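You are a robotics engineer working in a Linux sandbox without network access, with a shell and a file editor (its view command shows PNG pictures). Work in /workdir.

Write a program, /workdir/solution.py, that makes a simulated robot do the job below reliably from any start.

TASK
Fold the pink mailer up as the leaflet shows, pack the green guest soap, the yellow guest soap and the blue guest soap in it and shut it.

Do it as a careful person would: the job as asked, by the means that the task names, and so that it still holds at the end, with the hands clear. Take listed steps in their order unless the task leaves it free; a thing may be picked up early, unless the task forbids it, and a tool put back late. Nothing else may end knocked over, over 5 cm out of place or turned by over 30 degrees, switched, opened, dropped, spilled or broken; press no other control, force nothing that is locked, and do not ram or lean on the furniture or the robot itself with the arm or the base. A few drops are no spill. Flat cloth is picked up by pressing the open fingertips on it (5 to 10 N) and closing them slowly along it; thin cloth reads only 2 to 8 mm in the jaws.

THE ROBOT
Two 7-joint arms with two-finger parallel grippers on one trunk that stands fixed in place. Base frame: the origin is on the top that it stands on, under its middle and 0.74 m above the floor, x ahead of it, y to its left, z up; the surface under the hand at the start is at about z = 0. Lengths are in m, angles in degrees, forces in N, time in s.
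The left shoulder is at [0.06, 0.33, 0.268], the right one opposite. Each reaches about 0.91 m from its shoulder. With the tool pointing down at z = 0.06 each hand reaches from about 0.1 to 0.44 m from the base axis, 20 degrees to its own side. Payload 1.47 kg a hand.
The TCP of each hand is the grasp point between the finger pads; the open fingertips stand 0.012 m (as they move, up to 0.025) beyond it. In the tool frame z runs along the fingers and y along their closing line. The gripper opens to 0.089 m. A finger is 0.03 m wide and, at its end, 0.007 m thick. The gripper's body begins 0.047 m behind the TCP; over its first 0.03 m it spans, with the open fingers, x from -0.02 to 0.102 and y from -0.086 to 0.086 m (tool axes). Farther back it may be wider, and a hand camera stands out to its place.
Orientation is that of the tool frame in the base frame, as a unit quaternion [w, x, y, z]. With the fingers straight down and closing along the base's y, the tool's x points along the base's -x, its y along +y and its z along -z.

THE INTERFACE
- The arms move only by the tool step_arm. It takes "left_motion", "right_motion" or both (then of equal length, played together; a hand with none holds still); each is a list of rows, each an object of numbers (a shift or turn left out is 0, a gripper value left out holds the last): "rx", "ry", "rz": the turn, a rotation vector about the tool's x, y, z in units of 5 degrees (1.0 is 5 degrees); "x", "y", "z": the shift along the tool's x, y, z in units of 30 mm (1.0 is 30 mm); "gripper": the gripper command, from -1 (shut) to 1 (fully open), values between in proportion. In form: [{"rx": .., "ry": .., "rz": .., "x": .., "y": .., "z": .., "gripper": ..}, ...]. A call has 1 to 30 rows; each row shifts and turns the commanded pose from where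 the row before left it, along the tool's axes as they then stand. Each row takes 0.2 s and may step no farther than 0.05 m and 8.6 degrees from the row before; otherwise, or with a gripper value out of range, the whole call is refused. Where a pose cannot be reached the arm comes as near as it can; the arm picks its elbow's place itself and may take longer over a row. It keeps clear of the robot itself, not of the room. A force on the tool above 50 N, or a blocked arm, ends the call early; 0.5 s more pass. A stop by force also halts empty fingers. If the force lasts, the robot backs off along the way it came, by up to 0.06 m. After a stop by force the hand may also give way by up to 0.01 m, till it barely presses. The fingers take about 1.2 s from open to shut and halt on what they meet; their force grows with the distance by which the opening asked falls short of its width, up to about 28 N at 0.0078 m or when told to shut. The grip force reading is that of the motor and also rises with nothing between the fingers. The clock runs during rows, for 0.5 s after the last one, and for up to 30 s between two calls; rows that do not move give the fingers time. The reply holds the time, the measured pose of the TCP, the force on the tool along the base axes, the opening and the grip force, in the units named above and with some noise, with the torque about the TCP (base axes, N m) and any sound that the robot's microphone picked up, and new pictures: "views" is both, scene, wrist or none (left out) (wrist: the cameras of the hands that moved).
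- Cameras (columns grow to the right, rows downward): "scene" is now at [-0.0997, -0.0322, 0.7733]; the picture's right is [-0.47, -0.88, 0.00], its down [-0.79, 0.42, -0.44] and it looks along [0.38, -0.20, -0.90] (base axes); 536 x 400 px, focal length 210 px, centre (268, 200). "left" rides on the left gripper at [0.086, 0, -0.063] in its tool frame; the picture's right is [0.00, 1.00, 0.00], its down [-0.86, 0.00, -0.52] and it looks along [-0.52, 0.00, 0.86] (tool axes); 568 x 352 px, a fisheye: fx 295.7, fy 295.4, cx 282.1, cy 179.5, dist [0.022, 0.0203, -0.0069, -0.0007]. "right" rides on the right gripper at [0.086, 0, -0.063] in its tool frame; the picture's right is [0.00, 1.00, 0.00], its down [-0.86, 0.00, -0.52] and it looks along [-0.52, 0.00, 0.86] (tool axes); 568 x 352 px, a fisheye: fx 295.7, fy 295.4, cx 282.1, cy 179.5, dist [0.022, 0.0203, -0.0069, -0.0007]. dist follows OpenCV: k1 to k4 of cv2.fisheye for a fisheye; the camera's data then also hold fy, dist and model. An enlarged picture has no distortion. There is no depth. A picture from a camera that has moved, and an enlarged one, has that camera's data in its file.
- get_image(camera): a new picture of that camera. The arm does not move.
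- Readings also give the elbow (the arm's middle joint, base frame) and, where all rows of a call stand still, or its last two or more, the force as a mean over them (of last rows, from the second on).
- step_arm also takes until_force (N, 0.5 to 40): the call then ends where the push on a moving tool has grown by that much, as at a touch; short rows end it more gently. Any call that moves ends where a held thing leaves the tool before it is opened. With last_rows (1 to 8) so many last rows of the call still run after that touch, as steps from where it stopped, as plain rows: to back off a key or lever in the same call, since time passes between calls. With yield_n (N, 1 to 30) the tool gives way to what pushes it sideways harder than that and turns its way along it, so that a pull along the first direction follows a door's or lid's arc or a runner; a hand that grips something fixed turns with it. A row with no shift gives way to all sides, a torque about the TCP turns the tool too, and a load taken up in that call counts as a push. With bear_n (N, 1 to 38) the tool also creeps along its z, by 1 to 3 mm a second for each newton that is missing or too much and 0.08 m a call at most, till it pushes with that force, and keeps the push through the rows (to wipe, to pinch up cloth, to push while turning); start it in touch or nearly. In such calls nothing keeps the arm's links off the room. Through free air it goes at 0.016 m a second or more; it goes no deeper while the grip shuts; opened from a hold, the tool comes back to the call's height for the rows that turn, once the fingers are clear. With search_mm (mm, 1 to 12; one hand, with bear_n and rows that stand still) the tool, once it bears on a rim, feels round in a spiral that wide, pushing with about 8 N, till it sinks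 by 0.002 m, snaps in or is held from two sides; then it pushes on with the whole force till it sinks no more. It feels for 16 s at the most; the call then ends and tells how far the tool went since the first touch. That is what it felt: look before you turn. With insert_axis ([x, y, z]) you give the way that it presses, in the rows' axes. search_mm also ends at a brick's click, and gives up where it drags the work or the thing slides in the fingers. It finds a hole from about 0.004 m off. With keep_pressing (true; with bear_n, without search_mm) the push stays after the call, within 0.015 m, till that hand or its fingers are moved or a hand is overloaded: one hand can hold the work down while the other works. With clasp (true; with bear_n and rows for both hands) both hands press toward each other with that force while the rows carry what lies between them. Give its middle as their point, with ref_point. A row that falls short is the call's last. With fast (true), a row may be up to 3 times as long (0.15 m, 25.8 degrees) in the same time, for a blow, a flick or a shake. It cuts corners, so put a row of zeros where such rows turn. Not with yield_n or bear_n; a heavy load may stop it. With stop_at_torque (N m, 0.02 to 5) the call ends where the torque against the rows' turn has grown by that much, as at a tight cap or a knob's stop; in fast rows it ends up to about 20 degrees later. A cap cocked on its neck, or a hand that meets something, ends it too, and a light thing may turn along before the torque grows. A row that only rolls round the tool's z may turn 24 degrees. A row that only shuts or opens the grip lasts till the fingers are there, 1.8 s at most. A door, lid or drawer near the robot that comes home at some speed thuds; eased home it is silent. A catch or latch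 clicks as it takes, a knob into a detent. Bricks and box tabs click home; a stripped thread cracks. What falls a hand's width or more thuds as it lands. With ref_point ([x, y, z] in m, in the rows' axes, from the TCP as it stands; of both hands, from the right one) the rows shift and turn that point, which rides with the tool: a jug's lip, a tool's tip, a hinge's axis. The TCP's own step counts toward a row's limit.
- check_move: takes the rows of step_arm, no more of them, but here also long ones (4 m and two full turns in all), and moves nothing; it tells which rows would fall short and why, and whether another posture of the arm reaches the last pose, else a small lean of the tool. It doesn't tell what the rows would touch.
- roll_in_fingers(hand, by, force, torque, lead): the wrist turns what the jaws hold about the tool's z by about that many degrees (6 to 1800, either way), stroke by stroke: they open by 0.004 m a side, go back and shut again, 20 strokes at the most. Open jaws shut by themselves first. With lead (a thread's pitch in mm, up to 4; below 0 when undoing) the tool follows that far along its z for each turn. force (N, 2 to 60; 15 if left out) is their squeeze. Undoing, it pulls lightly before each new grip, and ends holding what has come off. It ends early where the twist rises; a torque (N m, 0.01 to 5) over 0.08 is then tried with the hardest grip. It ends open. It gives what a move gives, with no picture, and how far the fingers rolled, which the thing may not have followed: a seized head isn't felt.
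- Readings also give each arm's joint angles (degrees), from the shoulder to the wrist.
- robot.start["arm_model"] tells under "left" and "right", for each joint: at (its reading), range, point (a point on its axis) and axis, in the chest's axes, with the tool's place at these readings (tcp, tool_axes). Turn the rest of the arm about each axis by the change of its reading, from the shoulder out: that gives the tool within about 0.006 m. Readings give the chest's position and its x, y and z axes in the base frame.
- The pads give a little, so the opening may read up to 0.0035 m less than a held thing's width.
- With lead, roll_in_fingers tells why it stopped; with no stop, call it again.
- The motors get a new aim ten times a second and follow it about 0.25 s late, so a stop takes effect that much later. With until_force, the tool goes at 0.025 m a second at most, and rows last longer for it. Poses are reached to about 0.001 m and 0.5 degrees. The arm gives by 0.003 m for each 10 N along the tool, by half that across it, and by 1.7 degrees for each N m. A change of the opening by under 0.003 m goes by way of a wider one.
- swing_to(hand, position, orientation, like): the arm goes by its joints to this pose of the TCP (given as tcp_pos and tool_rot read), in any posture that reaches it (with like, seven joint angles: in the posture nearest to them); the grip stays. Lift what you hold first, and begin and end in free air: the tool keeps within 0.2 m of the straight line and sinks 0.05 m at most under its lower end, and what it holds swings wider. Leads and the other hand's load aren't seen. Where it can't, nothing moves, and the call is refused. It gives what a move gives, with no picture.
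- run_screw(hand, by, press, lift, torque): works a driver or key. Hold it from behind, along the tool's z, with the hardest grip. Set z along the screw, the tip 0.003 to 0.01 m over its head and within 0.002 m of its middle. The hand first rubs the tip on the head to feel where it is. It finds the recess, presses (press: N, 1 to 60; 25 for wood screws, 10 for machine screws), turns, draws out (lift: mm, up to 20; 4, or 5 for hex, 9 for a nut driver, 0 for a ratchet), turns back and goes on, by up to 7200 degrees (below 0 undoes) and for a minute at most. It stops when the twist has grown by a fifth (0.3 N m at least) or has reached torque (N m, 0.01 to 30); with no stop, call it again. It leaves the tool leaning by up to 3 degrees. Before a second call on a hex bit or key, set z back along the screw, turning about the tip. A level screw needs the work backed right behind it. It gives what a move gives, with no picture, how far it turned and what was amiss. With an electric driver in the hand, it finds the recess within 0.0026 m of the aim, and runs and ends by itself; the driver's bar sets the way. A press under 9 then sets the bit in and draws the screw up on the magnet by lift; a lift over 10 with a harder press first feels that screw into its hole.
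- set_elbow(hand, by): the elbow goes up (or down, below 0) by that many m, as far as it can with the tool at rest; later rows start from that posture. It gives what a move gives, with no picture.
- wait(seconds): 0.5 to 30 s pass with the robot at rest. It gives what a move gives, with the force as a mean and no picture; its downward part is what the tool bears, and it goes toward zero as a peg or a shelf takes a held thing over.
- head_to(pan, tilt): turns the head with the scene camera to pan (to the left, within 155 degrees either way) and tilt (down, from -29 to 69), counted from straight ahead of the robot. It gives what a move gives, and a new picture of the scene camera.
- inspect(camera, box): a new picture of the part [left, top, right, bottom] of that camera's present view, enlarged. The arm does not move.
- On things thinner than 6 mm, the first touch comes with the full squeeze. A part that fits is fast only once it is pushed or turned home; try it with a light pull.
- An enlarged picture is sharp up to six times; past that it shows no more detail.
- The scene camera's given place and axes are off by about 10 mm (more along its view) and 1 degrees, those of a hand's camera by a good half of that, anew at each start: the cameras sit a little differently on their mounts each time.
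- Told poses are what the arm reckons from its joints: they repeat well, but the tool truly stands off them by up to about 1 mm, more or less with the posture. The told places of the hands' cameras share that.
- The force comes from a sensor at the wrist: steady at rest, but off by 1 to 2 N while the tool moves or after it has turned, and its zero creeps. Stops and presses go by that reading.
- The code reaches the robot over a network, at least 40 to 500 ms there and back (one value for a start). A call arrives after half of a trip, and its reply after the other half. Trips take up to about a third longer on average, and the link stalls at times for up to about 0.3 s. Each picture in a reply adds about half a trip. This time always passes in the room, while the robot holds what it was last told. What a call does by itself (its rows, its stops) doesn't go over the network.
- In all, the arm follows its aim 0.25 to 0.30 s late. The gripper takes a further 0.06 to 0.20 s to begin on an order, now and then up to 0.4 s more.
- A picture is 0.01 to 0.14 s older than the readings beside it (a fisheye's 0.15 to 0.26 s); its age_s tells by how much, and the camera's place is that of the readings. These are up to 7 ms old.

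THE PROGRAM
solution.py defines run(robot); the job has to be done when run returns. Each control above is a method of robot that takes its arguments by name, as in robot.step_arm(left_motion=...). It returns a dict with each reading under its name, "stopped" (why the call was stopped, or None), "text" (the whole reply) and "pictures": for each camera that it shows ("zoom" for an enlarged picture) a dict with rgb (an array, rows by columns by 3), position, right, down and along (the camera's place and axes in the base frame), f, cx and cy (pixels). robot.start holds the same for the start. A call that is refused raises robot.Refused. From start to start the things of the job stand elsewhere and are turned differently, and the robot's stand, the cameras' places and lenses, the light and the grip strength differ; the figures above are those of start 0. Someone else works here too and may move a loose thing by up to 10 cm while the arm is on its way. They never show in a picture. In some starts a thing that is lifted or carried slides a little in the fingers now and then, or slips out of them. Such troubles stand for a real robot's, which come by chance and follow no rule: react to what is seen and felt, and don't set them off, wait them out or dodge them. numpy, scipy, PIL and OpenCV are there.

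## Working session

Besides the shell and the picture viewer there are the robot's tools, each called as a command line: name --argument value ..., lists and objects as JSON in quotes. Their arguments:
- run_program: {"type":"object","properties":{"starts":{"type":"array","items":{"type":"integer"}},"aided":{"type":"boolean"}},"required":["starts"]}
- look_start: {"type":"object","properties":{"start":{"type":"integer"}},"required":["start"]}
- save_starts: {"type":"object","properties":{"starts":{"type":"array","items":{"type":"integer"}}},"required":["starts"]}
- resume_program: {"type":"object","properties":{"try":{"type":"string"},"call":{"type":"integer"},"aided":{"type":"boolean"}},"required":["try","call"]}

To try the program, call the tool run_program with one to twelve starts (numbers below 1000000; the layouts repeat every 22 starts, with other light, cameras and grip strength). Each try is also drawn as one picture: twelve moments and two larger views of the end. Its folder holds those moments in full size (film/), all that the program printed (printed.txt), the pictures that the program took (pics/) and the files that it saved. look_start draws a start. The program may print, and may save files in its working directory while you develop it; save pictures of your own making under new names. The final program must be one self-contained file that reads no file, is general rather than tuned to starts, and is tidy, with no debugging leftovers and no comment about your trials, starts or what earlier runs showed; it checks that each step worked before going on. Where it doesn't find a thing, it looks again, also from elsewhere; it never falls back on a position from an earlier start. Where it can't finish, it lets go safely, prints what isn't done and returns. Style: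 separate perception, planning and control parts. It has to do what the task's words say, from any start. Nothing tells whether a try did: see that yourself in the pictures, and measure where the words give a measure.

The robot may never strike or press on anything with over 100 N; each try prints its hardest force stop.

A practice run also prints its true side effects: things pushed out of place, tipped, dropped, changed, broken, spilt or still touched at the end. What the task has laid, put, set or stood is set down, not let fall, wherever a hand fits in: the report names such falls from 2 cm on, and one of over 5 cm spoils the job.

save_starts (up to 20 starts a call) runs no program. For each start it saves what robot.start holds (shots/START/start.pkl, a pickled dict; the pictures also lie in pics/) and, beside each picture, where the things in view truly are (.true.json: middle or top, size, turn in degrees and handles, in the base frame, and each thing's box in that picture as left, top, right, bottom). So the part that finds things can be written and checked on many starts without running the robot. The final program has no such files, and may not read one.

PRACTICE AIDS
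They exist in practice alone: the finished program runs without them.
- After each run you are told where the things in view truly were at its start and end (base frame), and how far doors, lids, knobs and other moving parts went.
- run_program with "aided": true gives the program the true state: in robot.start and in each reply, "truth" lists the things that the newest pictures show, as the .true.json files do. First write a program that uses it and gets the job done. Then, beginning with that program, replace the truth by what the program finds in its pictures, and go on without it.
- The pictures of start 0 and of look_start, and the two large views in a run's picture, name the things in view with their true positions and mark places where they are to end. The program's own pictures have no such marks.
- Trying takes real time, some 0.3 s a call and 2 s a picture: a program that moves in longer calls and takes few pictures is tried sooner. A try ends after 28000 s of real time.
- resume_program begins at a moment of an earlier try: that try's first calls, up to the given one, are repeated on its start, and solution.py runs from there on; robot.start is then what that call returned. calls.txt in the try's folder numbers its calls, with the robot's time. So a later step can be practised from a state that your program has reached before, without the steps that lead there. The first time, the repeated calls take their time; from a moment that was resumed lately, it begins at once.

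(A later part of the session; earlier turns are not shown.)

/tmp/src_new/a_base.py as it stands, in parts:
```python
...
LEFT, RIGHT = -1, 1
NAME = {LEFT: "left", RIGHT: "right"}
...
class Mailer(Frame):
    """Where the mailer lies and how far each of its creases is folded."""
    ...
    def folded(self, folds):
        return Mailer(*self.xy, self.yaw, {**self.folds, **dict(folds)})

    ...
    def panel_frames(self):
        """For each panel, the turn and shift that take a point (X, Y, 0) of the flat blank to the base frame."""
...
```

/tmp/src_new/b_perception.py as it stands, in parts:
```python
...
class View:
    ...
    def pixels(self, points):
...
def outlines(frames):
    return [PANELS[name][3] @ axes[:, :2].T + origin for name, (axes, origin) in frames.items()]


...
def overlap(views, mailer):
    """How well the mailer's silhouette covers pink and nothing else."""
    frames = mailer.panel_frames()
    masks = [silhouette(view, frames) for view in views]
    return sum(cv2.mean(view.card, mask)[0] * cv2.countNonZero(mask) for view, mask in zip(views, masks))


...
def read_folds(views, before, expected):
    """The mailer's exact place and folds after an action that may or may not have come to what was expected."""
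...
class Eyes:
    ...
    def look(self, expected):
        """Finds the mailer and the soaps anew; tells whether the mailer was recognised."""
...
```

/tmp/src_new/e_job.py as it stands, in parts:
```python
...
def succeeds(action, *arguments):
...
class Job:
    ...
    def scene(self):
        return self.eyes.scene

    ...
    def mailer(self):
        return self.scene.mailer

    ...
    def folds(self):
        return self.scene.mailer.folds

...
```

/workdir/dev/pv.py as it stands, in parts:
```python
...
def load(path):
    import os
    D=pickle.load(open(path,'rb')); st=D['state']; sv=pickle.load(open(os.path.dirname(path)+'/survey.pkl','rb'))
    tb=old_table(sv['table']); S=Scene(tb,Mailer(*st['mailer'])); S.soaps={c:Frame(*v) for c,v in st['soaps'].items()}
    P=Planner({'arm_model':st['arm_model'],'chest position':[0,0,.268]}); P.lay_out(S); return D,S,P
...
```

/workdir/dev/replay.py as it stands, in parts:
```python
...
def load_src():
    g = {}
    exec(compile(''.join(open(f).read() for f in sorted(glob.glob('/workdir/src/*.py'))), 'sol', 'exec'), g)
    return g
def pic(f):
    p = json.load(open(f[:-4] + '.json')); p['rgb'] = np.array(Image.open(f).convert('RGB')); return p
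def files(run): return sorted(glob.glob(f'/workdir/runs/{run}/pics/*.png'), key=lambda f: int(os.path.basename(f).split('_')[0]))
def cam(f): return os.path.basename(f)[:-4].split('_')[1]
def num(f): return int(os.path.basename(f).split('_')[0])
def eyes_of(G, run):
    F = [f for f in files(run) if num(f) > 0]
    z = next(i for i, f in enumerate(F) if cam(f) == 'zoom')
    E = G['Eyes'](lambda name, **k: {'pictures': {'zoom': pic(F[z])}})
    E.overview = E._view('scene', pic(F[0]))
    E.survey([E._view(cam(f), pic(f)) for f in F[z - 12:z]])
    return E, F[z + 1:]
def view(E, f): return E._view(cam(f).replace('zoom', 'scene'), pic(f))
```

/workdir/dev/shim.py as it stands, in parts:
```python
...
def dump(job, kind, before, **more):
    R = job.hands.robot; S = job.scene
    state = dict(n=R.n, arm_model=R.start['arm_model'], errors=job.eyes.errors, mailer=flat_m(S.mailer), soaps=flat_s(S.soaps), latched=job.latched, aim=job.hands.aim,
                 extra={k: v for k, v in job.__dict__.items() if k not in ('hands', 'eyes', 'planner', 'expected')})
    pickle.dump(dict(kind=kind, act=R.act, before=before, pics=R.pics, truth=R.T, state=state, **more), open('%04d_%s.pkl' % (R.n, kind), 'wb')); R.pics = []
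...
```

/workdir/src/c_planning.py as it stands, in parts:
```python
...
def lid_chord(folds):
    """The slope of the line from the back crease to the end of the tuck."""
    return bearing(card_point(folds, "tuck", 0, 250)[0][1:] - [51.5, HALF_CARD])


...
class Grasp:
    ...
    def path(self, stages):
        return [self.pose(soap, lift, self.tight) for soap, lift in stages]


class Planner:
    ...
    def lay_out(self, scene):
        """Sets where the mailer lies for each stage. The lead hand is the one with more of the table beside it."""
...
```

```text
truly, parts that move: pink mailer right lid wing turns from 90 (shut) to 0 (open) degrees: 0 at the start, 0 to 165.7 on the way, 96.8 at the end; pink mailer tuck flap turns from 90 (shut) to 0 (open) degrees: -0 at the start, -0.1 to 116.9 on the way, 89.8 at the end; pink mailer right back ear turns from 90 (shut) to 0 (open) degrees: 0 at the start, -22.2 to 169.5 on the way, 89.4 at the end; pink mailer lid turns from 90 (shut) to 0 (open) degrees: -0 at the start, -0 to 89.8 on the way, 89.7 at the end; pink mailer left lid wing turns from 90 (shut) to 0 (open) degrees: 0 at the start, 0 to 162.9 on the way, 95.4 at the end; pink mailer back wall turns from 90 (shut) to 0 (open) degrees: -0 at the start, -0 to 145.6 on the way, 91.4 at the end; pink mailer left back ear turns from 90 (shut) to 0 (open) degrees: 0 at the start, -22.2 to 164 on the way, 89.4 at the end; pink mailer right wall top turns from 90 (shut) to 0 (open) degrees: 0 at the start, 0 to 97.7 on the way, 85 at the end
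The mailer is folded, packed and shut.

start 105: the program ran to its end; ended at 2215 s after 878 calls; force stops 1, the hardest at 50 N; side effects: none; picture: runs/127_start105/film.png
truly, at the start (base frame, m): pink mailer middle [0.146, -0.009, 0.002], turned -96.0 degrees; green guest soap middle [0.308, 0.194, 0.01], turned 11.0 degrees; pink mailer inside top [0.15, -0.009, 0.003], turned -96.0 degrees; yellow guest soap middle [0.191, 0.273, 0.01], turned -173.0 degrees; blue guest soap middle [0.37, -0.271, 0.01], turned -147.0 degrees; mailer leaflet middle [0.503, 0.03, 0.133], turned -81.0 degrees; pink mailer tuck flap middle [0.372, -0.033, 0.002], turned to -0.0 degrees (shut 90.0, open 0.0); coffee soap bar middle [0.378, 0.33, 0.029], turned -92.0 degrees; pink mailer lid middle [0.3, -0.025, 0.002], turned to -0.0 degrees (shut 90.0, open 0.0); pink mailer right lid wing middle [0.289, -0.136, 0.002], turned to 0.0 degrees (shut 90.0, open 0.0); pink mailer back wall middle [0.224, -0.017, 0.002], turned to -0.0 degrees (shut 90.0, open 0.0); pink mailer left lid wing middle [0.312, 0.085, 0.002], turned to 0.0 degrees (shut 90.0, open 0.0); pink mailer right back ear middle [0.209, -0.139, 0.002], turned to 0.0 degrees (shut 90.0, open 0.0); pink mailer left back ear middle [0.235, 0.105, 0.002], turned to 0.0 degrees (shut 90.0, open 0.0); pink mailer right outer wall middle [0.132, -0.138, 0.002], turned to -0.0 degrees (shut 90.0, open 0.0); pink mailer right wall top middle [0.129, -0.168, 0.002], turned to 0.0 degrees (shut 90.0, open 0.0)
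truly, at the end (base frame, m): pink mailer middle [0.289, -0.15, 0.002], turned -90.0 degrees; pink mailer right wall top middle [0.289, -0.25, 0.055], turned to 85.6 degrees (shut 90.0, open 0.0); pink mailer lid middle [0.289, -0.15, 0.053], turned to 90.4 degrees (shut 90.0, open 0.0); pink mailer right lid wing middle [0.289, -0.24, 0.034], turned to 94.9 degrees (shut 90.0, open 0.0); pink mailer right inner wall middle [0.289, -0.246, 0.029], turned to 93.6 degrees (shut 90.0, open 0.0); pink mailer right outer wall middle [0.289, -0.254, 0.028], turned to 89.5 degrees (shut 90.0, open 0.0); pink mailer back wall middle [0.34, -0.15, 0.028], turned to 91.4 degrees (shut 90.0, open 0.0); pink mailer tuck flap middle [0.24, -0.15, 0.028], turned to 89.2 degrees (shut 90.0, open 0.0); coffee soap bar middle [0.381, 0.329, 0.029], turned -88.0 degrees; pink mailer front wall middle [0.237, -0.15, 0.028], turned to 88.4 degrees (shut 90.0, open 0.0); pink mailer left wall top middle [0.289, -0.05, 0.055], turned to 86.9 degrees (shut 90.0, open 0.0); pink mailer left lid wing middle [0.289, -0.06, 0.034], turned to 96.0 degrees (shut 90.0, open 0.0); pink mailer left inner wall middle [0.289, -0.054, 0.029], turned to 92.3 degrees (shut 90.0, open 0.0); pink mailer left outer wall middle [0.289, -0.047, 0.028], turned to 89.5 degrees (shut 90.0, open 0.0); pink mailer left front ear middle [0.259, -0.05, 0.027], turned to 89.8 degrees (shut 90.0, open 0.0); mailer leaflet middle [0.503, 0.03, 0.133], turned -81.0 degrees
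truly, parts that move: pink mailer tuck flap turns from 90 (shut) to 0 (open) degrees: -0 at the start, -0.1 to 114.6 on the way, 89.2 at the end; pink mailer lid turns from 90 (shut) to 0 (open) degrees: -0 at the start, -0 to 90.5 on the way, 90.4 at the end; pink mailer right lid wing turns from 90 (shut) to 0 (open) degrees: 0 at the start, 0 to 161.9 on the way, 94.9 at the end; pink mailer back wall turns from 90 (shut) to 0 (open) degrees: -0 at the start, -0 to 146.9 on the way, 91.4 at the end; pink mailer left lid wing turns from 90 (shut) to 0 (open) degrees: 0 at the start, 0 to 163.7 on the way, 96 at the end; pink mailer right back ear turns from 90 (shut) to 0 (open) degrees: 0 at the start, -26.1 to 169.5 on the way, 89.4 at the end; pink mailer left back ear turns from 90 (shut) to 0 (open) degrees: 0 at the start, -26.1 to 165.9 on the way, 89.4 at the end; pink mailer right outer wall turns from 90 (shut) to 0 (open) degrees: -0 at the start, -0 to 90.7 on the way, 89.5 at the end
press lid: stopped in row 21 (left hand): the force on the tool passed its limit at 50 N (the readings are from after the stop); the commanded pose is now the measured one
The mailer is folded, packed and shut.
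```

```bash
cd /workdir; sed -n '/def tuck_in/,$p' src/e_job.py; sed -n '/^def lower_lid/,/^class Grasp/p' src/c_planning.py; sed -n '/^def read_folds/,/^def [a-z_]*soap/p' src/b_perception.py | head -120; sed -n '/^class Eyes/,$p' src/b_perception.py; cat dev/replay.py
```

```text
    def tuck_in(self, side):
        path = tuck_in(self.mailer, side)
        self.hold_by_rim(side, path)
        self.expect({"back": 91, "lid": 87, "tuck": 91})
        self.hands.move({side: path})

    def press_lid(self, side):
        """Presses the lid home, and sets the front wall upright, which the tuck has pushed out."""
        lid, front = lower_lid(self.mailer, side, 181), fold_front(self.mailer, side, 90, -25)
        front = [at_height(lid[-1], 70), at_height(front[0], 70)] + front + front[:1]
        self.hold_by_rim(side, lid + front)
        self.expect({"lid": 180 - self.folds["back"], "tuck": 90})
        self.hands.move({side: lid}, 2)
        self.hands.move({side: front}, 8)
        self.pressed = True


def run(robot):
    job = Job(robot)
    try:
        job.run()
        print("The mailer is folded, packed and shut.")
    except Unfinished as reason:
        print(f"Not done, nor anything after it: {reason}.")
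        for side in (job.hands.busy, -job.hands.busy):
            succeeds(job.hands.rise, side)
def lower_lid(mailer, side, slope):
    """Comes down on the lid and turns it to that slope."""
    def finger(lid, clear=0):
        _, Y, z = card_point({**mailer.folds, "lid": lid}, "lid", 0, 192.5, -HALF_CARD - clear)[0]
        return mailer.pose(side, -25, Y, z, TO_FRONT, at=(BLADE, 0, 0))

    return [finger(mailer.folds["lid"], 10), *map(finger, sweep(mailer.folds["lid"], slope - mailer.folds["back"], 2.5))]


class Grasp:
def read_folds(views, before, expected):
    """The mailer's exact place and folds after an action that may or may not have come to what was expected."""
    loose = [name for name in PANELS if expected.folds[name] != before.folds[name] or name == "lid"]

    def score(mailer):
        surprises = {name: min(abs(fold - expected.folds[name]), abs(fold - before.folds[name]) + 15)
                     for name, fold in mailer.folds.items()}
        return overlap(views, mailer) - sum(3 * by + 200 * (name not in loose) for name, by in surprises.items() if by)

    def scan(mailer, names):
        for name in names:
            folds = [mailer.folds[name], expected.folds[name], before.folds[name], *range(-6, 121, 12)]
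            for step in (6, 3, 1.5, 0):
                mailer = max((mailer.folded({name: fold}) for fold in folds), key=score)
                folds = mailer.folds[name] + np.array([0, -step, step])
        return place_mailer(views, mailer)[1]

    def build(values):
        return Mailer(*values[:3], zip(creased, values[3:]))

    shapes = [before.folded({name: np.interp(part, [0, 1], [before.folds[name], expected.folds[name]]) for name in loose})
              for part in (1, 0, 0.3, 0.6)]
    mailer = scan(max((scan(shape, loose) for shape in shapes), key=score), list(PANELS)[1:])
    creased = [name for name in PANELS if abs(mailer.folds[name]) > 3.5 or name == "lid"]
    sure = [name not in (*loose, "front", "back") and mailer.folds[name] == before.folds[name] for name in creased]
    return build(fit_contours(views, build, [*mailer.xy, mailer.yaw, *map(mailer.folds.get, creased)],
                              np.array([8, 8, 3, *np.where(sure, 1.5, 6)]), (5, 3, 3)))


def calibrate(views, blank):
    """Finds each camera's mounting error from views of the flat blank from several sides."""
    cameras = sorted({view.camera for view in views})

    def errors(values):
        return dict(zip(cameras, np.reshape(values[3:], (-1, 7))))

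    def build(values):
        for view in views:
            view.correct(errors(values)[view.camera])
        return Mailer(*values[:3])

    spreads = [[12, 12, 20, 1.2, 1.2, 1.2, 0.5] if camera == "scene" else [7, 7, 10, 0.7, 0.7, 0.7, 0.5]
               for camera in cameras]
    values = fit_contours(views, build, [*blank.xy, blank.yaw] + [0] * 7 * len(cameras),
                          np.concatenate([[50, 50, 20], *spreads]), (16, 12, 8, 5, 3, 3))
    return errors(values), build(values)


LEAST_LIKENESS = 0.45
SOAP_CORNERS = [(1, 1), (1, -1), (-1, -1), (-1, 1)] * SOAP_SIZE[:2] / 2
SOAP_RIM = outline_marks(SOAP_CORNERS)[:, 0]
SOAP_TOP = np.array([[(x, y, SOAP_SIZE[2]) for x in xs for y in np.linspace(-20, 20, 7)]
                     for xs in ((-32, -26, -20, -15), (15, 20, 26, 32), (-9, -3, 3, 9))])
LYING, ON_EDGE = np.ones(3), SOAP_SIZE[[0, 2, 1]] / SOAP_SIZE       # how a soap's stance stretches that shape


def soap_contour(view, soap, stance):
class Eyes:
    """Takes the pictures and keeps the scene up to date."""

    def __init__(self, call):
        self.call, self.errors, self.scene = call, {}, None
        self.overview, self.backdrops, self.seen_closely = None, [], None

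    def _view(self, camera, picture):
        view = View(camera, picture)
        view.correct(self.errors.get(camera, np.zeros(7)))
        for earlier, blank in self.backdrops:
            if np.linalg.norm(view.place - earlier.place) < 5:
                view.discount(earlier, blank)
        return view

    def picture(self, camera):
        return self._view(camera, self.call("get_image", camera=camera)["pictures"][camera])

    def turn_head(self):
        self.overview = self._view("scene", self.call("head_to", pan=0, tilt=69)["pictures"]["scene"])

    def close_up(self, *mailers):
        """The part of the scene camera's view where the mailer may be, enlarged."""
        corners = self.overview.pixels(np.vstack([part for mailer in mailers for part in outlines(mailer.panel_frames())]))
        size = np.array(self.overview.pink.shape[::-1]) - 1
        half = size / 2 * min(1, ((np.ptp(corners, axis=0) + 0.22 * self.overview.focal) / size).max())
        middle = np.clip((corners.min(0) + corners.max(0)) / 2, half, size - half)
        box = np.int32([middle - half, middle + half]).ravel().tolist()
        return self._view("scene", self.call("inspect", camera="scene", box=box)["pictures"]["zoom"])

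    def all_views(self):
        return [self.picture(camera) for camera in (*NAME.values(), "scene")]

    def survey(self, views):
        """From several rounds of views: the cameras' errors, the blank, the soaps and the table's map."""
        blank = find_flat_blank(views[-3:])
        sharp = [view for view in views if view.camera != "scene"] + [self.close_up(blank)]
        self.errors, blank = calibrate(sharp, blank)
        for view in views:
            view.correct(self.errors[view.camera])
        self.scene, self.backdrops = Scene(Table(views, blank), blank), [(view, blank) for view in views[-3:]]
        self.find_soaps(sharp)

    def find_soaps(self, views, stance_if_lost=LYING):
        """Looks for every soap all over the mat; one that is hidden from view is taken to be where it was."""
        table, known, sightings = self.scene.table, self.scene.soaps, {}
        for colour in SOAPS:
            stance = LYING if colour in known else stance_if_lost
            seen = [one for view in views for one in sight_soap(view, colour, table.CELLS[table.open > 8], stance)]
            if colour in known:
                seen.append((1 if colour == self.seen_closely else LEAST_LIKENESS, known[colour]))
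            sightings[colour] = [(value, soap) for value, soap in seen if table.at(table.open, soap.xy) > 8
                                 and all(on_soap(view, view.mat, soap) < 0.6 for view in views)]
        self.scene.soaps, self.seen_closely = match_soaps(sightings), None
        table.mark_things([soap for soap in self.scene.soaps.values() if not known or table.at(table.to_thing, soap.xy) < 0])

    def look(self, expected):
        """Finds the mailer and the soaps anew; tells whether the mailer was recognised."""
        views, shapes = self.all_views(), (expected, self.scene.mailer)
        place = search_mailer(views, shapes, self.scene.table.free_spots(64))
        expected, before = (shape.moved(place) for shape in shapes)
        sharp = views[:2] + [self.close_up(before, expected)]
        found = read_folds(sharp, before, expected)
        if is_recognised(sharp, found):
            self.scene.set_mailer(found)
        self.find_soaps(sharp)
        return self.scene.mailer is found

    def confirm(self, camera):
        """A last glance before a hand lands: the mailer must still be where it was."""
        views, mailer = [self.picture(camera)], self.scene.mailer
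        score, found = place_mailer(views, mailer)
        if found.off(mailer) > 12 and overlap(views, mailer) < 0.9 * score:
            raise Trouble("the mailer is no longer where it was")

    def confirm_soap(self, camera, colour):
        """The soap and its stance as seen from right above it or, where glare blots it out, as seen before."""
        view, soap = self.picture(camera), self.scene.soaps.pop(colour)
        seen = [(*one, stance) for stance, span in ((LYING, (-11, 11)), (ON_EDGE, (-33, 33)))
                for one in sight_soap(view, colour, soap.xy + block_points(span, span), stance)]
        if not seen and on_soap(view, view.glare, soap) < 0.3:
            raise Trouble(f"the {colour} soap is no longer where it was")
        _, found, stance = max(seen, key=lambda one: one[0], default=(0, soap, LYING))
        found.yaw = soap.yaw + wrap(2 * (found.yaw - soap.yaw)) / 2
        self.scene.soaps[colour] = found
        if found.off(soap, 35) > 16:
            self.seen_closely = colour
            raise Trouble(f"the {colour} soap lies otherwise than planned for")
        return found, stance
"""Offline replay of a clean run's pictures."""
import sys, glob, json, os, pickle, numpy as np
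from PIL import Image
def load_src():
    g = {}
    exec(compile(''.join(open(f).read() for f in sorted(glob.glob('/workdir/src/*.py'))), 'sol', 'exec'), g)
    return g
def pic(f):
    p = json.load(open(f[:-4] + '.json')); p['rgb'] = np.array(Image.open(f).convert('RGB')); return p
def files(run): return sorted(glob.glob(f'/workdir/runs/{run}/pics/*.png'), key=lambda f: int(os.path.basename(f).split('_')[0]))
def cam(f): return os.path.basename(f)[:-4].split('_')[1]
def num(f): return int(os.path.basename(f).split('_')[0])
def eyes_of(G, run):
    F = [f for f in files(run) if num(f) > 0]
    z = next(i for i, f in enumerate(F) if cam(f) == 'zoom')
    E = G['Eyes'](lambda name, **k: {'pictures': {'zoom': pic(F[z])}})
    E.overview = E._view('scene', pic(F[0]))
    E.survey([E._view(cam(f), pic(f)) for f in F[z - 12:z]])
    return E, F[z + 1:]
def view(E, f): return E._view(cam(f).replace('zoom', 'scene'), pic(f))
```

```bash
cd /workdir && cat > /tmp/v.py <<'E'
import sys; sys.path.insert(0,'dev')
from replay import *
import cv2
rows=[]
for run in ('127_start93','127_start95'):
    F=files(run)[-4:]
    rows.append(np.hstack([cv2.resize(pic(f)['rgb'],(500,340)) for f in F]))
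cv2.imwrite('/tmp/a.png',np.vstack(rows)[...,::-1])
E
python3 /tmp/v.py; for r in 93 95; do grep inspect runs/127_start$r/calls.txt | awk '{printf "%s ",$1}'; echo; done
```

```text
26 30 54 58 62 66 70 74 78 103 127 153 178 202 227 252 280 303 328 347 377 405 424 449 481 505 532 561 588 615 644 
25 29 52 75 100 125 150 179 202 228 247 275 303 322 350 375 402 427 
```

View /tmp/a.png

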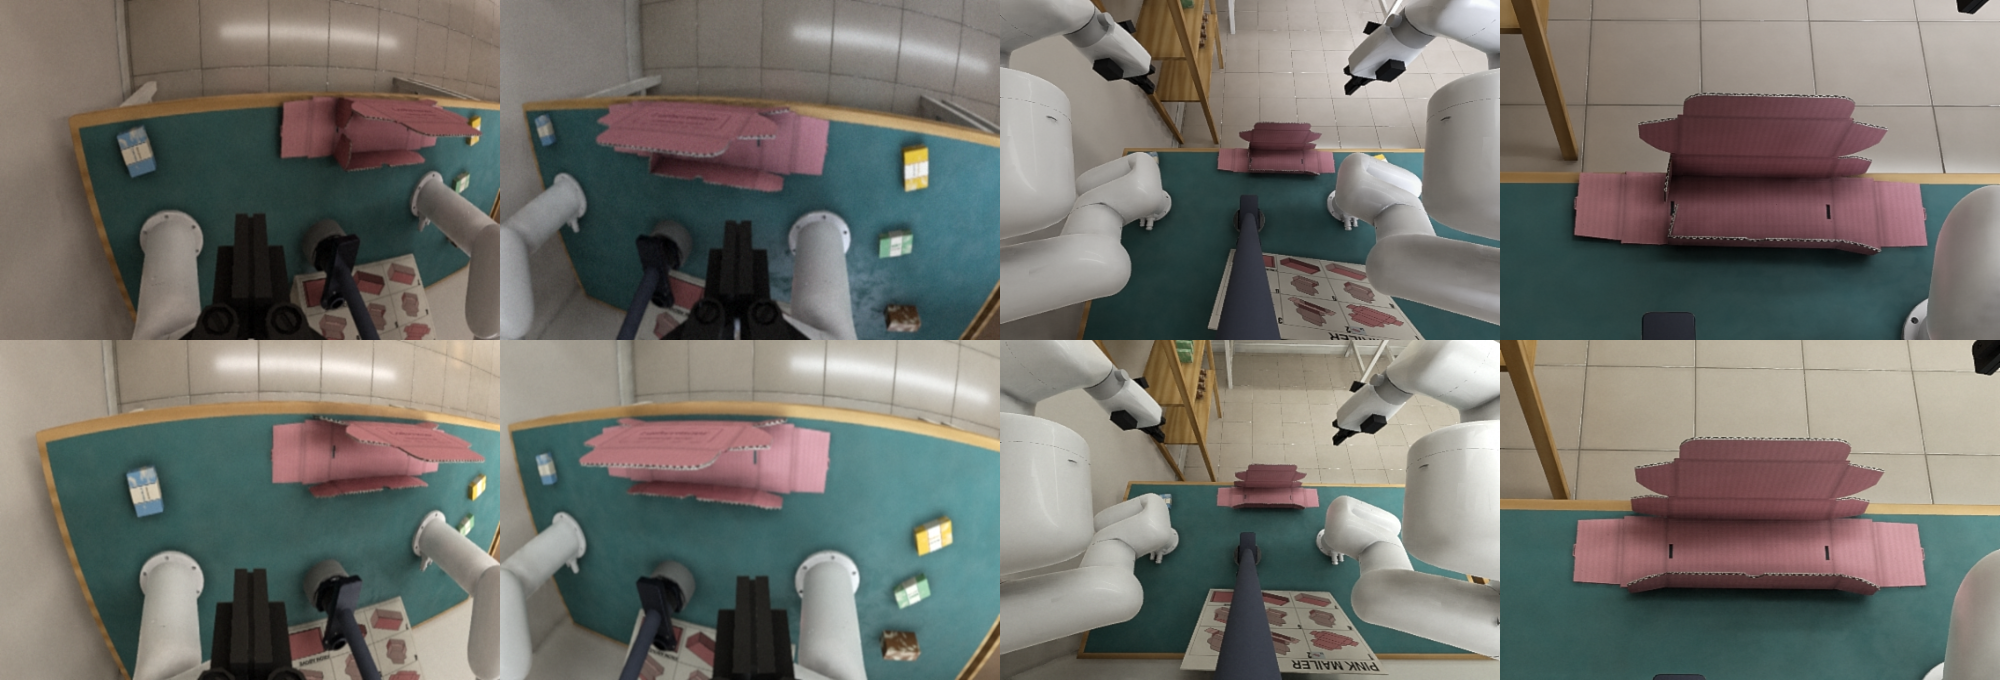

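```bash
cd /workdir && cat > /tmp/w.py <<'E'
import sys,time; sys.path.insert(0,'dev')
from replay import *
import cv2
np.set_printoptions(suppress=True, precision=1, linewidth=200)
G=load_src(); globals().update({k:v for k,v in G.items() if k[0]!='_' and k not in('view','run')})
n=sys.argv[1]; run='127_start'+n; E,_=eyes_of(G,run)
print(n,'blank',E.scene.mailer.xy,E.scene.mailer.yaw,E.errors,E.scene.table.high)
F=[f for f in files(run) if num(f)>0]; calls=[l.split() for l in open(f'runs/{run}/calls.txt') if l[0].isdigit()]
by={int(c[0]):f for c,f in zip([c for c in calls if c[3] in('get_image','inspect','head_to')],F)}
ears={(e,s):-11 for e in('front ear','back ear') for s in NAME}
if n=='95': M=Mailer(271,-85,-90).folded({'back':87.3,'lid':7.5,'front':86.6,**ears}); L=(350,427)
else: M=Mailer(242,-101,-91).folded({'back':85.3,'lid':7.1,'front':79.2,**ears,('front ear',LEFT):101,('back ear',LEFT):98}); L=(449,532,644)
ims=[]
for k in L:
    V=[view(E,by[j]) for j in (k-3,k-2,k)]; R=read_folds(V,M,M)
    print(n,k,R.xy,round(R.yaw,1),{a:round(float(v),1) for a,v in R.folds.items() if abs(v)>1},overlap(V,R),overlap(V,M))
for v,j in zip(V,(k-3,k-2,k)):
    im=pic(by[j])['rgb'].copy(); im[v.pink>0.5]=im[v.pink>0.5]//2+np.uint8([120,0,120]); im=cv2.resize(im,None,fx=2,fy=2)
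    for m,c in((R,(255,255,0)),):
        for o in outlines(m.panel_frames()): cv2.polylines(im,[np.int32(v.pixels(o)*2)],True,c,1)
    p=np.vstack([v.pixels(o)*2 for o in outlines(R.panel_frames())]); c=p.mean(0).astype(int); x0=np.clip(c[0]-400,0,im.shape[1]-800); y0=np.clip(c[1]-220,0,im.shape[0]-440)
    ims.append(im[y0:y0+440,x0:x0+800][:, (100 if j!=k else 0):(700 if j!=k else 800)])
cv2.imwrite(f'/tmp/w{n}.png',np.hstack(ims)[...,::-1])
E
export OMP_NUM_THREADS=1; python3 /tmp/w.py 93 & python3 /tmp/w.py 95; wait; python3 -c "
import cv2,numpy as np; cv2.imwrite('/tmp/a.png',np.vstack([cv2.imread('/tmp/w93.png'),cv2.imread('/tmp/w95.png')]))"; sed -n '/^class Edge/,/^def front_finger/p' src/c_planning.py; sed -n '/def touch/,/def pinch/p' src/d_control.py; sed -n 590,640p runs/127_start93/calls.txt | tr '\n' ';'
```

```text
95 blank [ 164.6 -117.9] 109.8489244083892 {'left': array([ 0.2, -6.3, 13.1,  0.2,  0.3, -0.5,  0.1]), 'right': array([-0.9, -6.6,  9.3,  0.2,  0.1, -0.1,  0.5]), 'scene': array([-1.2,  0.7, 12.8, -0.5, -0.6,  0.7, -0.1])} [332. 508.]
95 350 [274.4 -87.8] -90.5 {'front': 89.7, 'back': 87.0, 'lid': 6.2, ('front ear', -1): -11.4, ('back ear', -1): -9.6, ('front ear', 1): -11.6, ('back ear', 1): -10.0} 79673.48232919816 76995.80619763222
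95 427 [271.8 -84.6] -90.0 {'front': 89.5, 'back': 88.1, 'lid': 6.0, ('front ear', -1): -11.4, ('back ear', -1): -9.9, ('front ear', 1): -11.6, ('back ear', 1): -10.5} 79087.62790833658 79239.93976203597
93 blank [ 140.7 -132.8] 71.48349546004633 {'left': array([-0.6, -0.6,  4.8, -0.2, -0.1, -0.4,  0.2]), 'right': array([ 3.8, -3.5, -8.8, -0.3, -0.5,  0.1, -0. ]), 'scene': array([ 1.5,  0.3,  5.4, -0.2, -0.2,  0.2, -0. ])} [280. 460.]
93 449 [248.3 -89.9] -90.0 {'front': 88.9, 'back': 85.2, 'lid': 11.7, ('front ear', -1): 101.0, ('back ear', -1): -1.6, ('front ear', 1): -11.1, ('back ear', 1): -10.5} 75572.79205202962 67834.49176473403
93 532 [245.8 -92.3] -90.5 {'front': 81.4, 'back': 83.6, 'lid': 11.4, ('front ear', -1): 101.1, ('back ear', -1): 98.0, ('front ear', 1): -10.9, ('back ear', 1): -10.4} 76715.90955929935 72646.73688545753
93 644 [ 241.8 -100.9] -91.3 {'front': 81.7, 'back': 83.2, 'lid': 11.5, ('front ear', -1): 101.1, ('back ear', -1): 98.1, ('outer', -1): 5.5, ('front ear', 1): -10.8, ('back ear', 1): -10.3} 76935.72416900337 76708.49751433317
class Edge:
    """The free edge of a flat flap, as the fingers that pry it up meet it."""

    def __init__(self, mailer, side, crease, out, along, length, gap):
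        self.upright, self.length = mailer.pose(side, *crease, 0, TO_FRONT, gap=gap), length
        self.depth, self.span = (PAD, 2 * BLADE) if out[0] else (BLADE, gap + 2 * PAD)
        self.out, self.along = (np.append(mailer.way(side * X, Y), 0) for X, Y in (out, along))

    def pose(self, fold, push, corner=1, below=0, twist=5, roll=0, lean=0):
        """One corner of the fingertips, `push` into the edge and `below` it."""
        aside = self.along * corner * self.span / 2
        pose = self.upright.copy()
        pose[3:6] += [twist * np.cross(self.out, self.along)[2], *(self.out * lean - self.along * roll)[:2]]
        out, up = spin(fold) @ [self.length, -HALF_CARD] + spin(-lean) @ [0, -below] + [-push, HALF_CARD]
        turned = tool_axes(pose) @ tool_axes(self.upright).T
        pose[:3] += self.out * out + aside + [0, 0, up] - turned @ (aside - self.out * self.depth)
        return pose

    def pry(self, push, harder, top, rise=7):
        """One corner lifts the edge by friction; the other stays low, takes it over and carries it up."""
        first, roll = (math.degrees(math.asin(ratio)) for ratio in (rise / self.length, (rise - 0.5) / self.span))
        path = [self.pose(first * k, push + harder * min(1, 2 * k), roll=roll * k) for k in np.linspace(0.1, 1, 7)]
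        push += harder
        path += [self.pose(first, push, twist=twist, roll=roll) for twist in (2, 0)]
        return path + [self.pose(first + (top - first) * k, push * np.interp(k, [0.4, 1], [1, 0.6]), -1, rise - 0.5, -3,
                                 roll * max(0, 1 - 2 * k), 8 * min(1, 2.5 * k)) for k in np.linspace(0, 1, 16) ** 1.15]

    def follow(self, folds, pushes):
        """Goes with the raised edge; near the top the hand leans away from the lid."""
        return [self.pose(fold, push, -1, 8, 0, np.interp(fold, [60, 85], [0, 18]), np.interp(fold, [60, 85], [8, 0]))
                for fold, push in np.broadcast(folds, pushes)]


def front_edge(mailer, side):
    return Edge(mailer, side, (74, -51.5), (0, -1), (1, 0), 53, 28)


def side_edge(mailer, side):
    return Edge(mailer, side, (103.2, 29), (1, 0), (0, 1), 111, 0)


def front_finger(mailer, side, fold, clear, X=70):
    def touch(self, poses):
        """Lands the fingertips gently on the table; gives the height at which each came to rest."""
        self.move({side: [shifted(pose, z=z) for z in (6, 4, 3, *np.arange(2.4, -2.1, -0.4))]
                   for side, pose in poses.items()})
        return {side: self.measured(side)[2] for side in poses}

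    def press(self, side, force, brace=(0, 0)):
        """Presses on flat card below the hand, with no sideways load but `brace`."""
        pose, zero = self.aim[side], self.force(side)
        self.move({side: [at_height(pose, z) for z in (8, 6, 5, *np.arange(4.4, 1.9, -0.4), 1, -0.5, -2)]})
        felt = self.force(side) - zero
        more = force / max(felt[2], 8)
        self.move({side: shifted(at_height(pose, max(-14, 2.3 - 4.3 * more)), (felt[:2] * more + brace) / 2.3)}, 2)
        felt = self.force(side) - zero
        deeper = max(-14.5 - self.aim[side][2], min(0, felt[2] - force) / 3)
        self.move({side: shifted(self.aim[side], (felt[:2] + brace) / 3.5, deeper)}, 2)

    def bear(self, side, way, force):
        """Lands 5 mm before an edge and pushes on it with that force; gives the depth of the push."""
        pose, zero = self.aim[side], self.force(side)[:2] @ way
        start, depth = at_height(pose, self.touch({side: at_height(pose, 0)})[side] - 0.6), force / 2.2
        for _ in range(4):
            self.move({side: [at_height(self.aim[side], start[2]), shifted(start, way * (5 + depth))]}, 2)
            lacking = force - (zero - self.force(side)[:2] @ way)
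            if lacking < 0.8:
                return depth
            depth += min(3, lacking / 1.5)
        raise Trouble("the card's edge was not felt")

    def pinch(self, side, thickest):
590 1390.1 s swing_to;591 1391.9 s step_arm;592 1393.9 s step_arm;593 1394.0 s get_image;594 1395.6 s step_arm;595 1398.8 s step_arm;596 1399.9 s step_arm;597 1400.7 s step_arm;598 1404.3 s swing_to;599 1406.1 s step_arm;600 1408.2 s step_arm;601 1411.8 s step_arm;602 1413.5 s step_arm;603 1420.1 s step_arm;604 1423.7 s step_arm;605 1426.4 s step_arm;606 1429.6 s step_arm;607 1432.6 s step_arm;608 1435.1 s step_arm;609 1438.2 s swing_to;610 1439.6 s step_arm;611 1442.4 s swing_to;612 1442.5 s get_image;613 1442.7 s get_image;614 1443.0 s get_image;615 1443.6 s inspect;616 1449.6 s step_arm;617 1452.4 s swing_to;618 1454.2 s step_arm;619 1456.1 s step_arm;620 1456.9 s step_arm;621 1457.0 s get_image;622 1458.5 s step_arm;623 1459.4 s step_arm;624 1462.6 s step_arm;625 1463.7 s step_arm;626 1464.5 s step_arm;627 1467.9 s swing_to;628 1470.5 s step_arm;629 1472.7 s step_arm;630 1476.4 s step_arm;631 1478.0 s step_arm;632 1484.8 s step_arm;633 1488.4 s step_arm;634 1491.0 s step_arm;635 1494.6 s step_arm;636 1497.7 s step_arm;637 1500.1 s step_arm;638 1503.3 s swing_to;639 1504.7 s step_arm;640 1507.4 s swing_to;
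```

View /tmp/a.png

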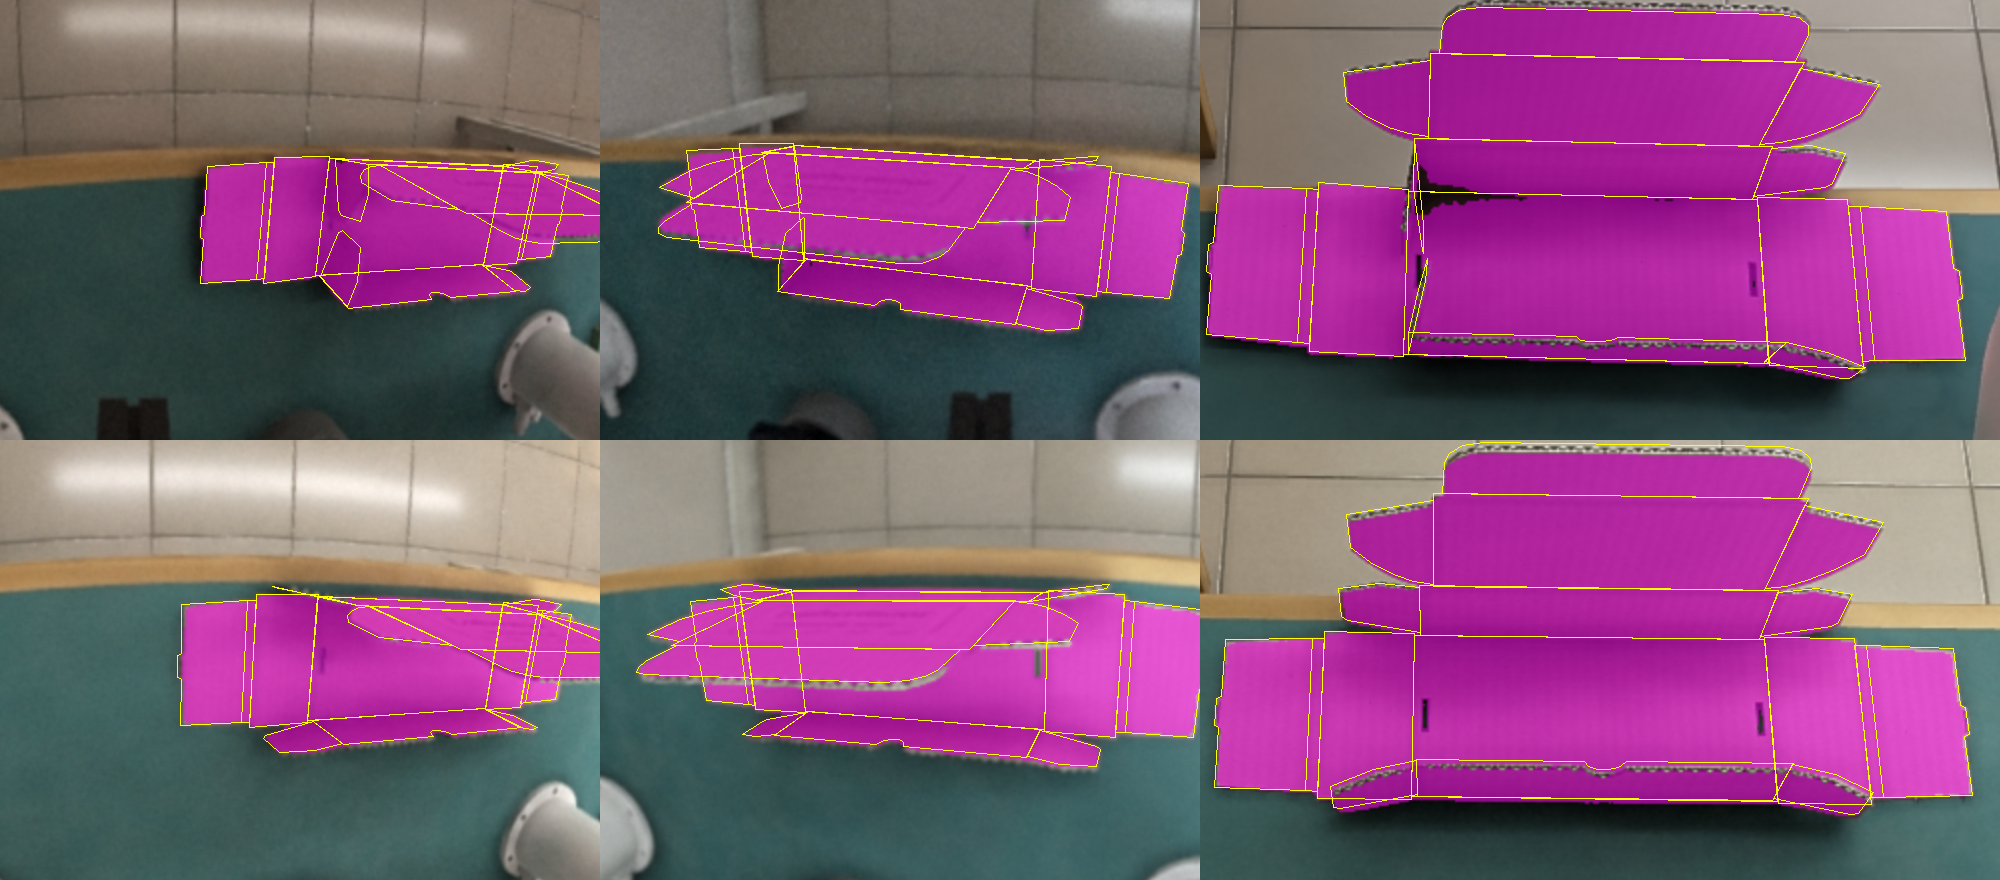

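```bash
cd /workdir && cat > /tmp/x.py <<'E'
import sys,time; sys.path.insert(0,'dev')
from replay import *
np.set_printoptions(suppress=True, precision=1, linewidth=200)
G=load_src(); globals().update({k:v for k,v in G.items() if k[0]!='_' and k not in('view','run')})
n=sys.argv[1]; run=n if '_' in n else '127_start'+n; n=run.split('start')[1]; E,_=eyes_of(G,run)
F=[f for f in files(run) if num(f)>0]; calls=[l.split() for l in open(f'runs/{run}/calls.txt') if l[0].isdigit()]
by={int(c[0]):f for c,f in zip([c for c in calls if c[3] in('get_image','inspect','head_to')],F)}
looks=[k for k in by if cam(by[k])=='zoom'][1:]
class H:
    heard=property(lambda s:'click',lambda s,v:None); aim={s:np.array([200.,0,0,0,0,0,0]) for s in NAME}
    def gap(s,q): return 10
    def bear(s,*a): return 3
    def touch(s,p): return {q:0 for q in p}
    def __getattr__(s,k): return lambda *a,**k:None
class R: start=pickle.load(open(f'shots/{int(n)%22}/start.pkl','rb'))
J=Job(R); J.hands=H(); J.eyes=E; J.planner.lay_out(E.scene)
for k in 'hover reach land withdraw swing_to hold_down hold_for_side hold_by_rim grasp_soap carry_soap'.split(): setattr(J,k,lambda *a,**k:None)
log=[]
def attempt(action,*a):
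    J.expected=None; succeeds(action,*a); k=looks.pop(0)
    E.call=lambda name,camera,**kw:{'pictures':{'zoom':pic(by[k])} if name=='inspect' else {camera:pic(by[k-3+['left','right','scene'].index(camera)])}}
    b,e=J.mailer,J.expected or J.mailer
    ok=E.look(e); M=J.mailer; log.append((k,[(*m.xy,m.yaw,m.folds) for m in (b,e,M)])); pickle.dump(log,open(f'/tmp/log{n}.pkl','wb'))
    print(n,k,action.__name__,ok,M.xy,round(M.yaw,1),' '.join('%s=%.0f'%(a if isinstance(a,str) else a[0][:2]+a[0][-1]+'.LR'[(a[1]>0)+1],v) for a,v in M.folds.items() if abs(v)>1),'chord %.1f'%lid_chord(M.folds),flush=True)
J.attempt=attempt
def none(): pass
attempt(none)
try: J.run()
except (Unfinished,IndexError) as e: print(e)
E
export OMP_NUM_THREADS=1; timeout 170 python3 /tmp/x.py 93 > /tmp/x93 2>&1 & timeout 170 python3 /tmp/x.py 95 >/tmp/x95 2>&1; cat /tmp/x95 /tmp/x93
```

```text
95 29 none True [ 164.8 -118. ] 109.9  chord -0.0
95 52 park_one True [ 164.7 -117.9] 109.8 lid=1 chord 1.0
95 75 park_one True [ 164.7 -118. ] 109.8  chord 0.4
95 100 clasp True [260.2 -20.7] 171.0  chord 0.2
95 125 clasp True [204.8 -45.5] 239.3  chord 0.7
95 150 clasp True [156.7  -6.6] 269.2  chord 0.3
95 179 raise_lid True [155.6  -8.1] 269.7 back=33 lid=9 chord 39.4
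95 202 clasp True [207.7 -98.4] 269.5 back=35 lid=7 chord 40.1
95 228 stand_lid True [207.1 -96.9] 269.6 back=67 lid=11 chord 75.4
95 247 carry True [255.3 -15.2] -90.0 back=69 lid=9 chord 75.2
95 275 lift_front True [254.9 -12.1] -89.8 front=25 back=68 lid=7 chord 73.0
95 303 fold_front True [252.3 -11.7] -88.8 front=90 back=66 lid=9 frrL=-13 frrR=-12 chord 72.6
95 322 carry True [275.9 -89. ] -90.3 front=90 back=67 lid=9 frrL=-13 frrR=-12 chord 73.6
95 350 fold_back True [274.5 -87.7] -90.5 front=90 back=82 lid=15 frrL=-12 frrR=-12 barR=-1 chord 93.1
95 375 fold_back True [273.7 -86.8] -90.4 front=90 back=82 lid=17 frrL=-12 frrR=-12 chord 94.1
93 30 none True [ 140.8 -132.7] 71.5 topL=134 chord 0.1
93 54 park_one True [ 140.7 -132.8] 71.5 topL=134 chord 0.6
clasp: there is no room to slide the blank
93 58 clasp True [ 140.7 -132.6] 71.5 topL=135 chord 0.1
clasp: there is no room to slide the blank
93 62 clasp True [ 140.7 -132.6] 71.5 topL=135 chord 0.1
clasp: there is no room to slide the blank
93 66 clasp True [ 140.8 -132.6] 71.5 topL=135 chord 0.1
clasp: there is no room to slide the blank
93 70 clasp True [ 140.7 -132.7] 71.5 topL=136 chord 0.1
clasp: there is no room to slide the blank
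93 74 clasp True [ 140.7 -132.7] 71.5 topL=136 chord 0.1
clasp: there is no room to slide the blank
93 78 clasp True [ 140.8 -132.7] 71.5 topL=136 chord 0.0
93 103 clasp True [242.7  36.5] 50.7  chord 0.2
93 127 clasp True [222.9  22.7] 18.8  chord 0.2
93 153 clasp True [170.5  30.1] -39.3  chord 0.6
93 178 clasp True [103.1 -14.3] -88.9  chord 0.4
93 202 clasp True [103.  -15.4] -88.5  chord 0.1
93 227 clasp True [104.  -15.7] -88.6  chord 0.1
93 252 clasp True [104.4 -13.5] -89.0  chord 0.1
93 280 raise_lid True [103.8 -14.6] -88.7 back=33 lid=9 chord 39.5
```

```bash
cd /workdir; sed -n '/def move(/,/def settle/p' src/d_control.py | head -50; sed -n '/def hold_by_rim/,/def bend_tuck/p' src/e_job.py; cat > /tmp/v.py <<'E'
import sys; sys.path.insert(0,'dev')
from replay import *
import cv2
run='127_start93'
F=[f for f in files(run) if cam(f)=='zoom'][-6:]
a=np.vstack([np.hstack([cv2.resize(pic(f)['rgb'][130:330,40:340],(660,440),interpolation=cv2.INTER_CUBIC) for f in F[k:k+3]]) for k in (0,3)])
fl=sorted(glob.glob(f'runs/{run}/film/*')); print(fl)
b=np.hstack([cv2.resize(cv2.imread(f),(660,440))[...,::-1] for f in fl if f.endswith(('png','jpg'))][9:12])
cv2.imwrite('/tmp/a.png',np.vstack([a,b])[...,::-1])
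E
python3 /tmp/v.py; sed -n 512,590p runs/127_start93/calls.txt | awk '{printf "%s:%.1f%s ",$1,$2-t,substr($4,1,2); t=$2}'
```

```text
    def move(self, paths, pace=35, alarms=6):
        """Moves one hand or both together through poses, by at most `pace` a row.

        Card that springs off a finger is reported as a lost load and halts both hands; so many alarms are passed over.
        """
        rest, self.busy = self._timed(paths, pace), min(paths)
        while any(rest.values()):
            rows = {NAME[side] + "_motion": [self._row(side, pose) for pose in rest[side][:30]] for side in rest}
            reply = self.call("step_arm", **rows)
            if reply["stopped"] or "short by" in reply["text"] or "out of reach" in reply["text"]:
                row = re.search(r"row (\d+)", reply["text"])
                rest = {side: path[int(row.group(1)) - 1 if row else 0:] for side, path in rest.items()}
                idle = {side: self.aim[side] for side in NAME if side not in rest}
                self.aim = {side: self.measured(side, rest.get(side, [self.aim[side]])[0][6]) for side in NAME}
                if "left the tool" not in reply["text"]:
                    raise Blocked(reply["stopped"] or "a pose is out of reach")
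                if not alarms:
                    raise Trouble(reply["stopped"])
                if idle:
                    self.move(idle, 2, alarms - 1)
                return self.move(rest, pace + 1, alarms - 1)
            rest = {side: path[30:] for side, path in rest.items()}

    def settle(self, *sides):
    def hold_by_rim(self, side, path):
        """The other hand leans on the outer edge of its side wall, clear of the closing lid."""
        hold = self.mailer.pose(-side, 104.7, -3, 56, TO_END, 20, at=(-7, 0, 0))
        self.land(-side, [shifted(hold, z=10)])
        self.hands.move({-side: [shifted(hold, z=2), shifted(hold, self.mailer.way(-2 * side, -1.5), -13.5)]}, 1)
        self.reach(side, path)

    def bend_tuck(self, side):
['runs/127_start93/film/00_0s.png', 'runs/127_start93/film/01_53s.png', 'runs/127_start93/film/02_104s.png', 'runs/127_start93/film/03_192s.png', 'runs/127_start93/film/04_360s.png', 'runs/127_start93/film/05_514s.png', 'runs/127_start93/film/06_627s.png', 'runs/127_start93/film/07_774s.png', 'runs/127_start93/film/08_1029s.png', 'runs/127_start93/film/09_1255s.png', 'runs/127_start93/film/10_1381s.png', 'runs/127_start93/film/11_1509s.png']
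512:1211.7st 513:1.0st 514:0.8st 515:3.5sw 516:1.9st 517:2.0st 518:3.6st 519:1.7st 520:6.6st 521:3.7st 522:2.6st 523:2.4st 524:3.1st 525:2.4st 526:3.2sw 527:1.3st 528:2.8sw 529:0.2ge 530:0.2ge 531:0.2ge 532:0.6in 533:6.0st 534:2.8sw 535:1.9st 536:2.0st 537:0.8st 538:0.2ge 539:1.5st 540:0.9st 541:3.2st 542:1.0st 543:0.9st 544:3.4sw 545:1.9st 546:2.0st 547:3.6st 548:1.7st 549:6.6st 550:3.6st 551:2.8st 552:2.5st 553:3.0st 554:2.4st 555:3.2sw 556:1.4st 557:2.8sw 558:0.1ge 559:0.2ge 560:0.2ge 561:0.7in 562:6.2st 563:2.7sw 564:1.8st 565:2.0st 566:0.1ge 567:1.6st 568:3.2st 569:1.0st 570:0.9st 571:3.5sw 572:1.8st 573:2.0st 574:3.7st 575:1.6st 576:6.7st 577:3.6st 578:2.6st 579:3.2st 580:3.1st 581:2.4st 582:4.0sw 583:0.8st 584:2.8sw 585:0.1ge 586:0.2ge 587:0.3ge 588:0.6in 589:6.0st 590:2.8sw 
```

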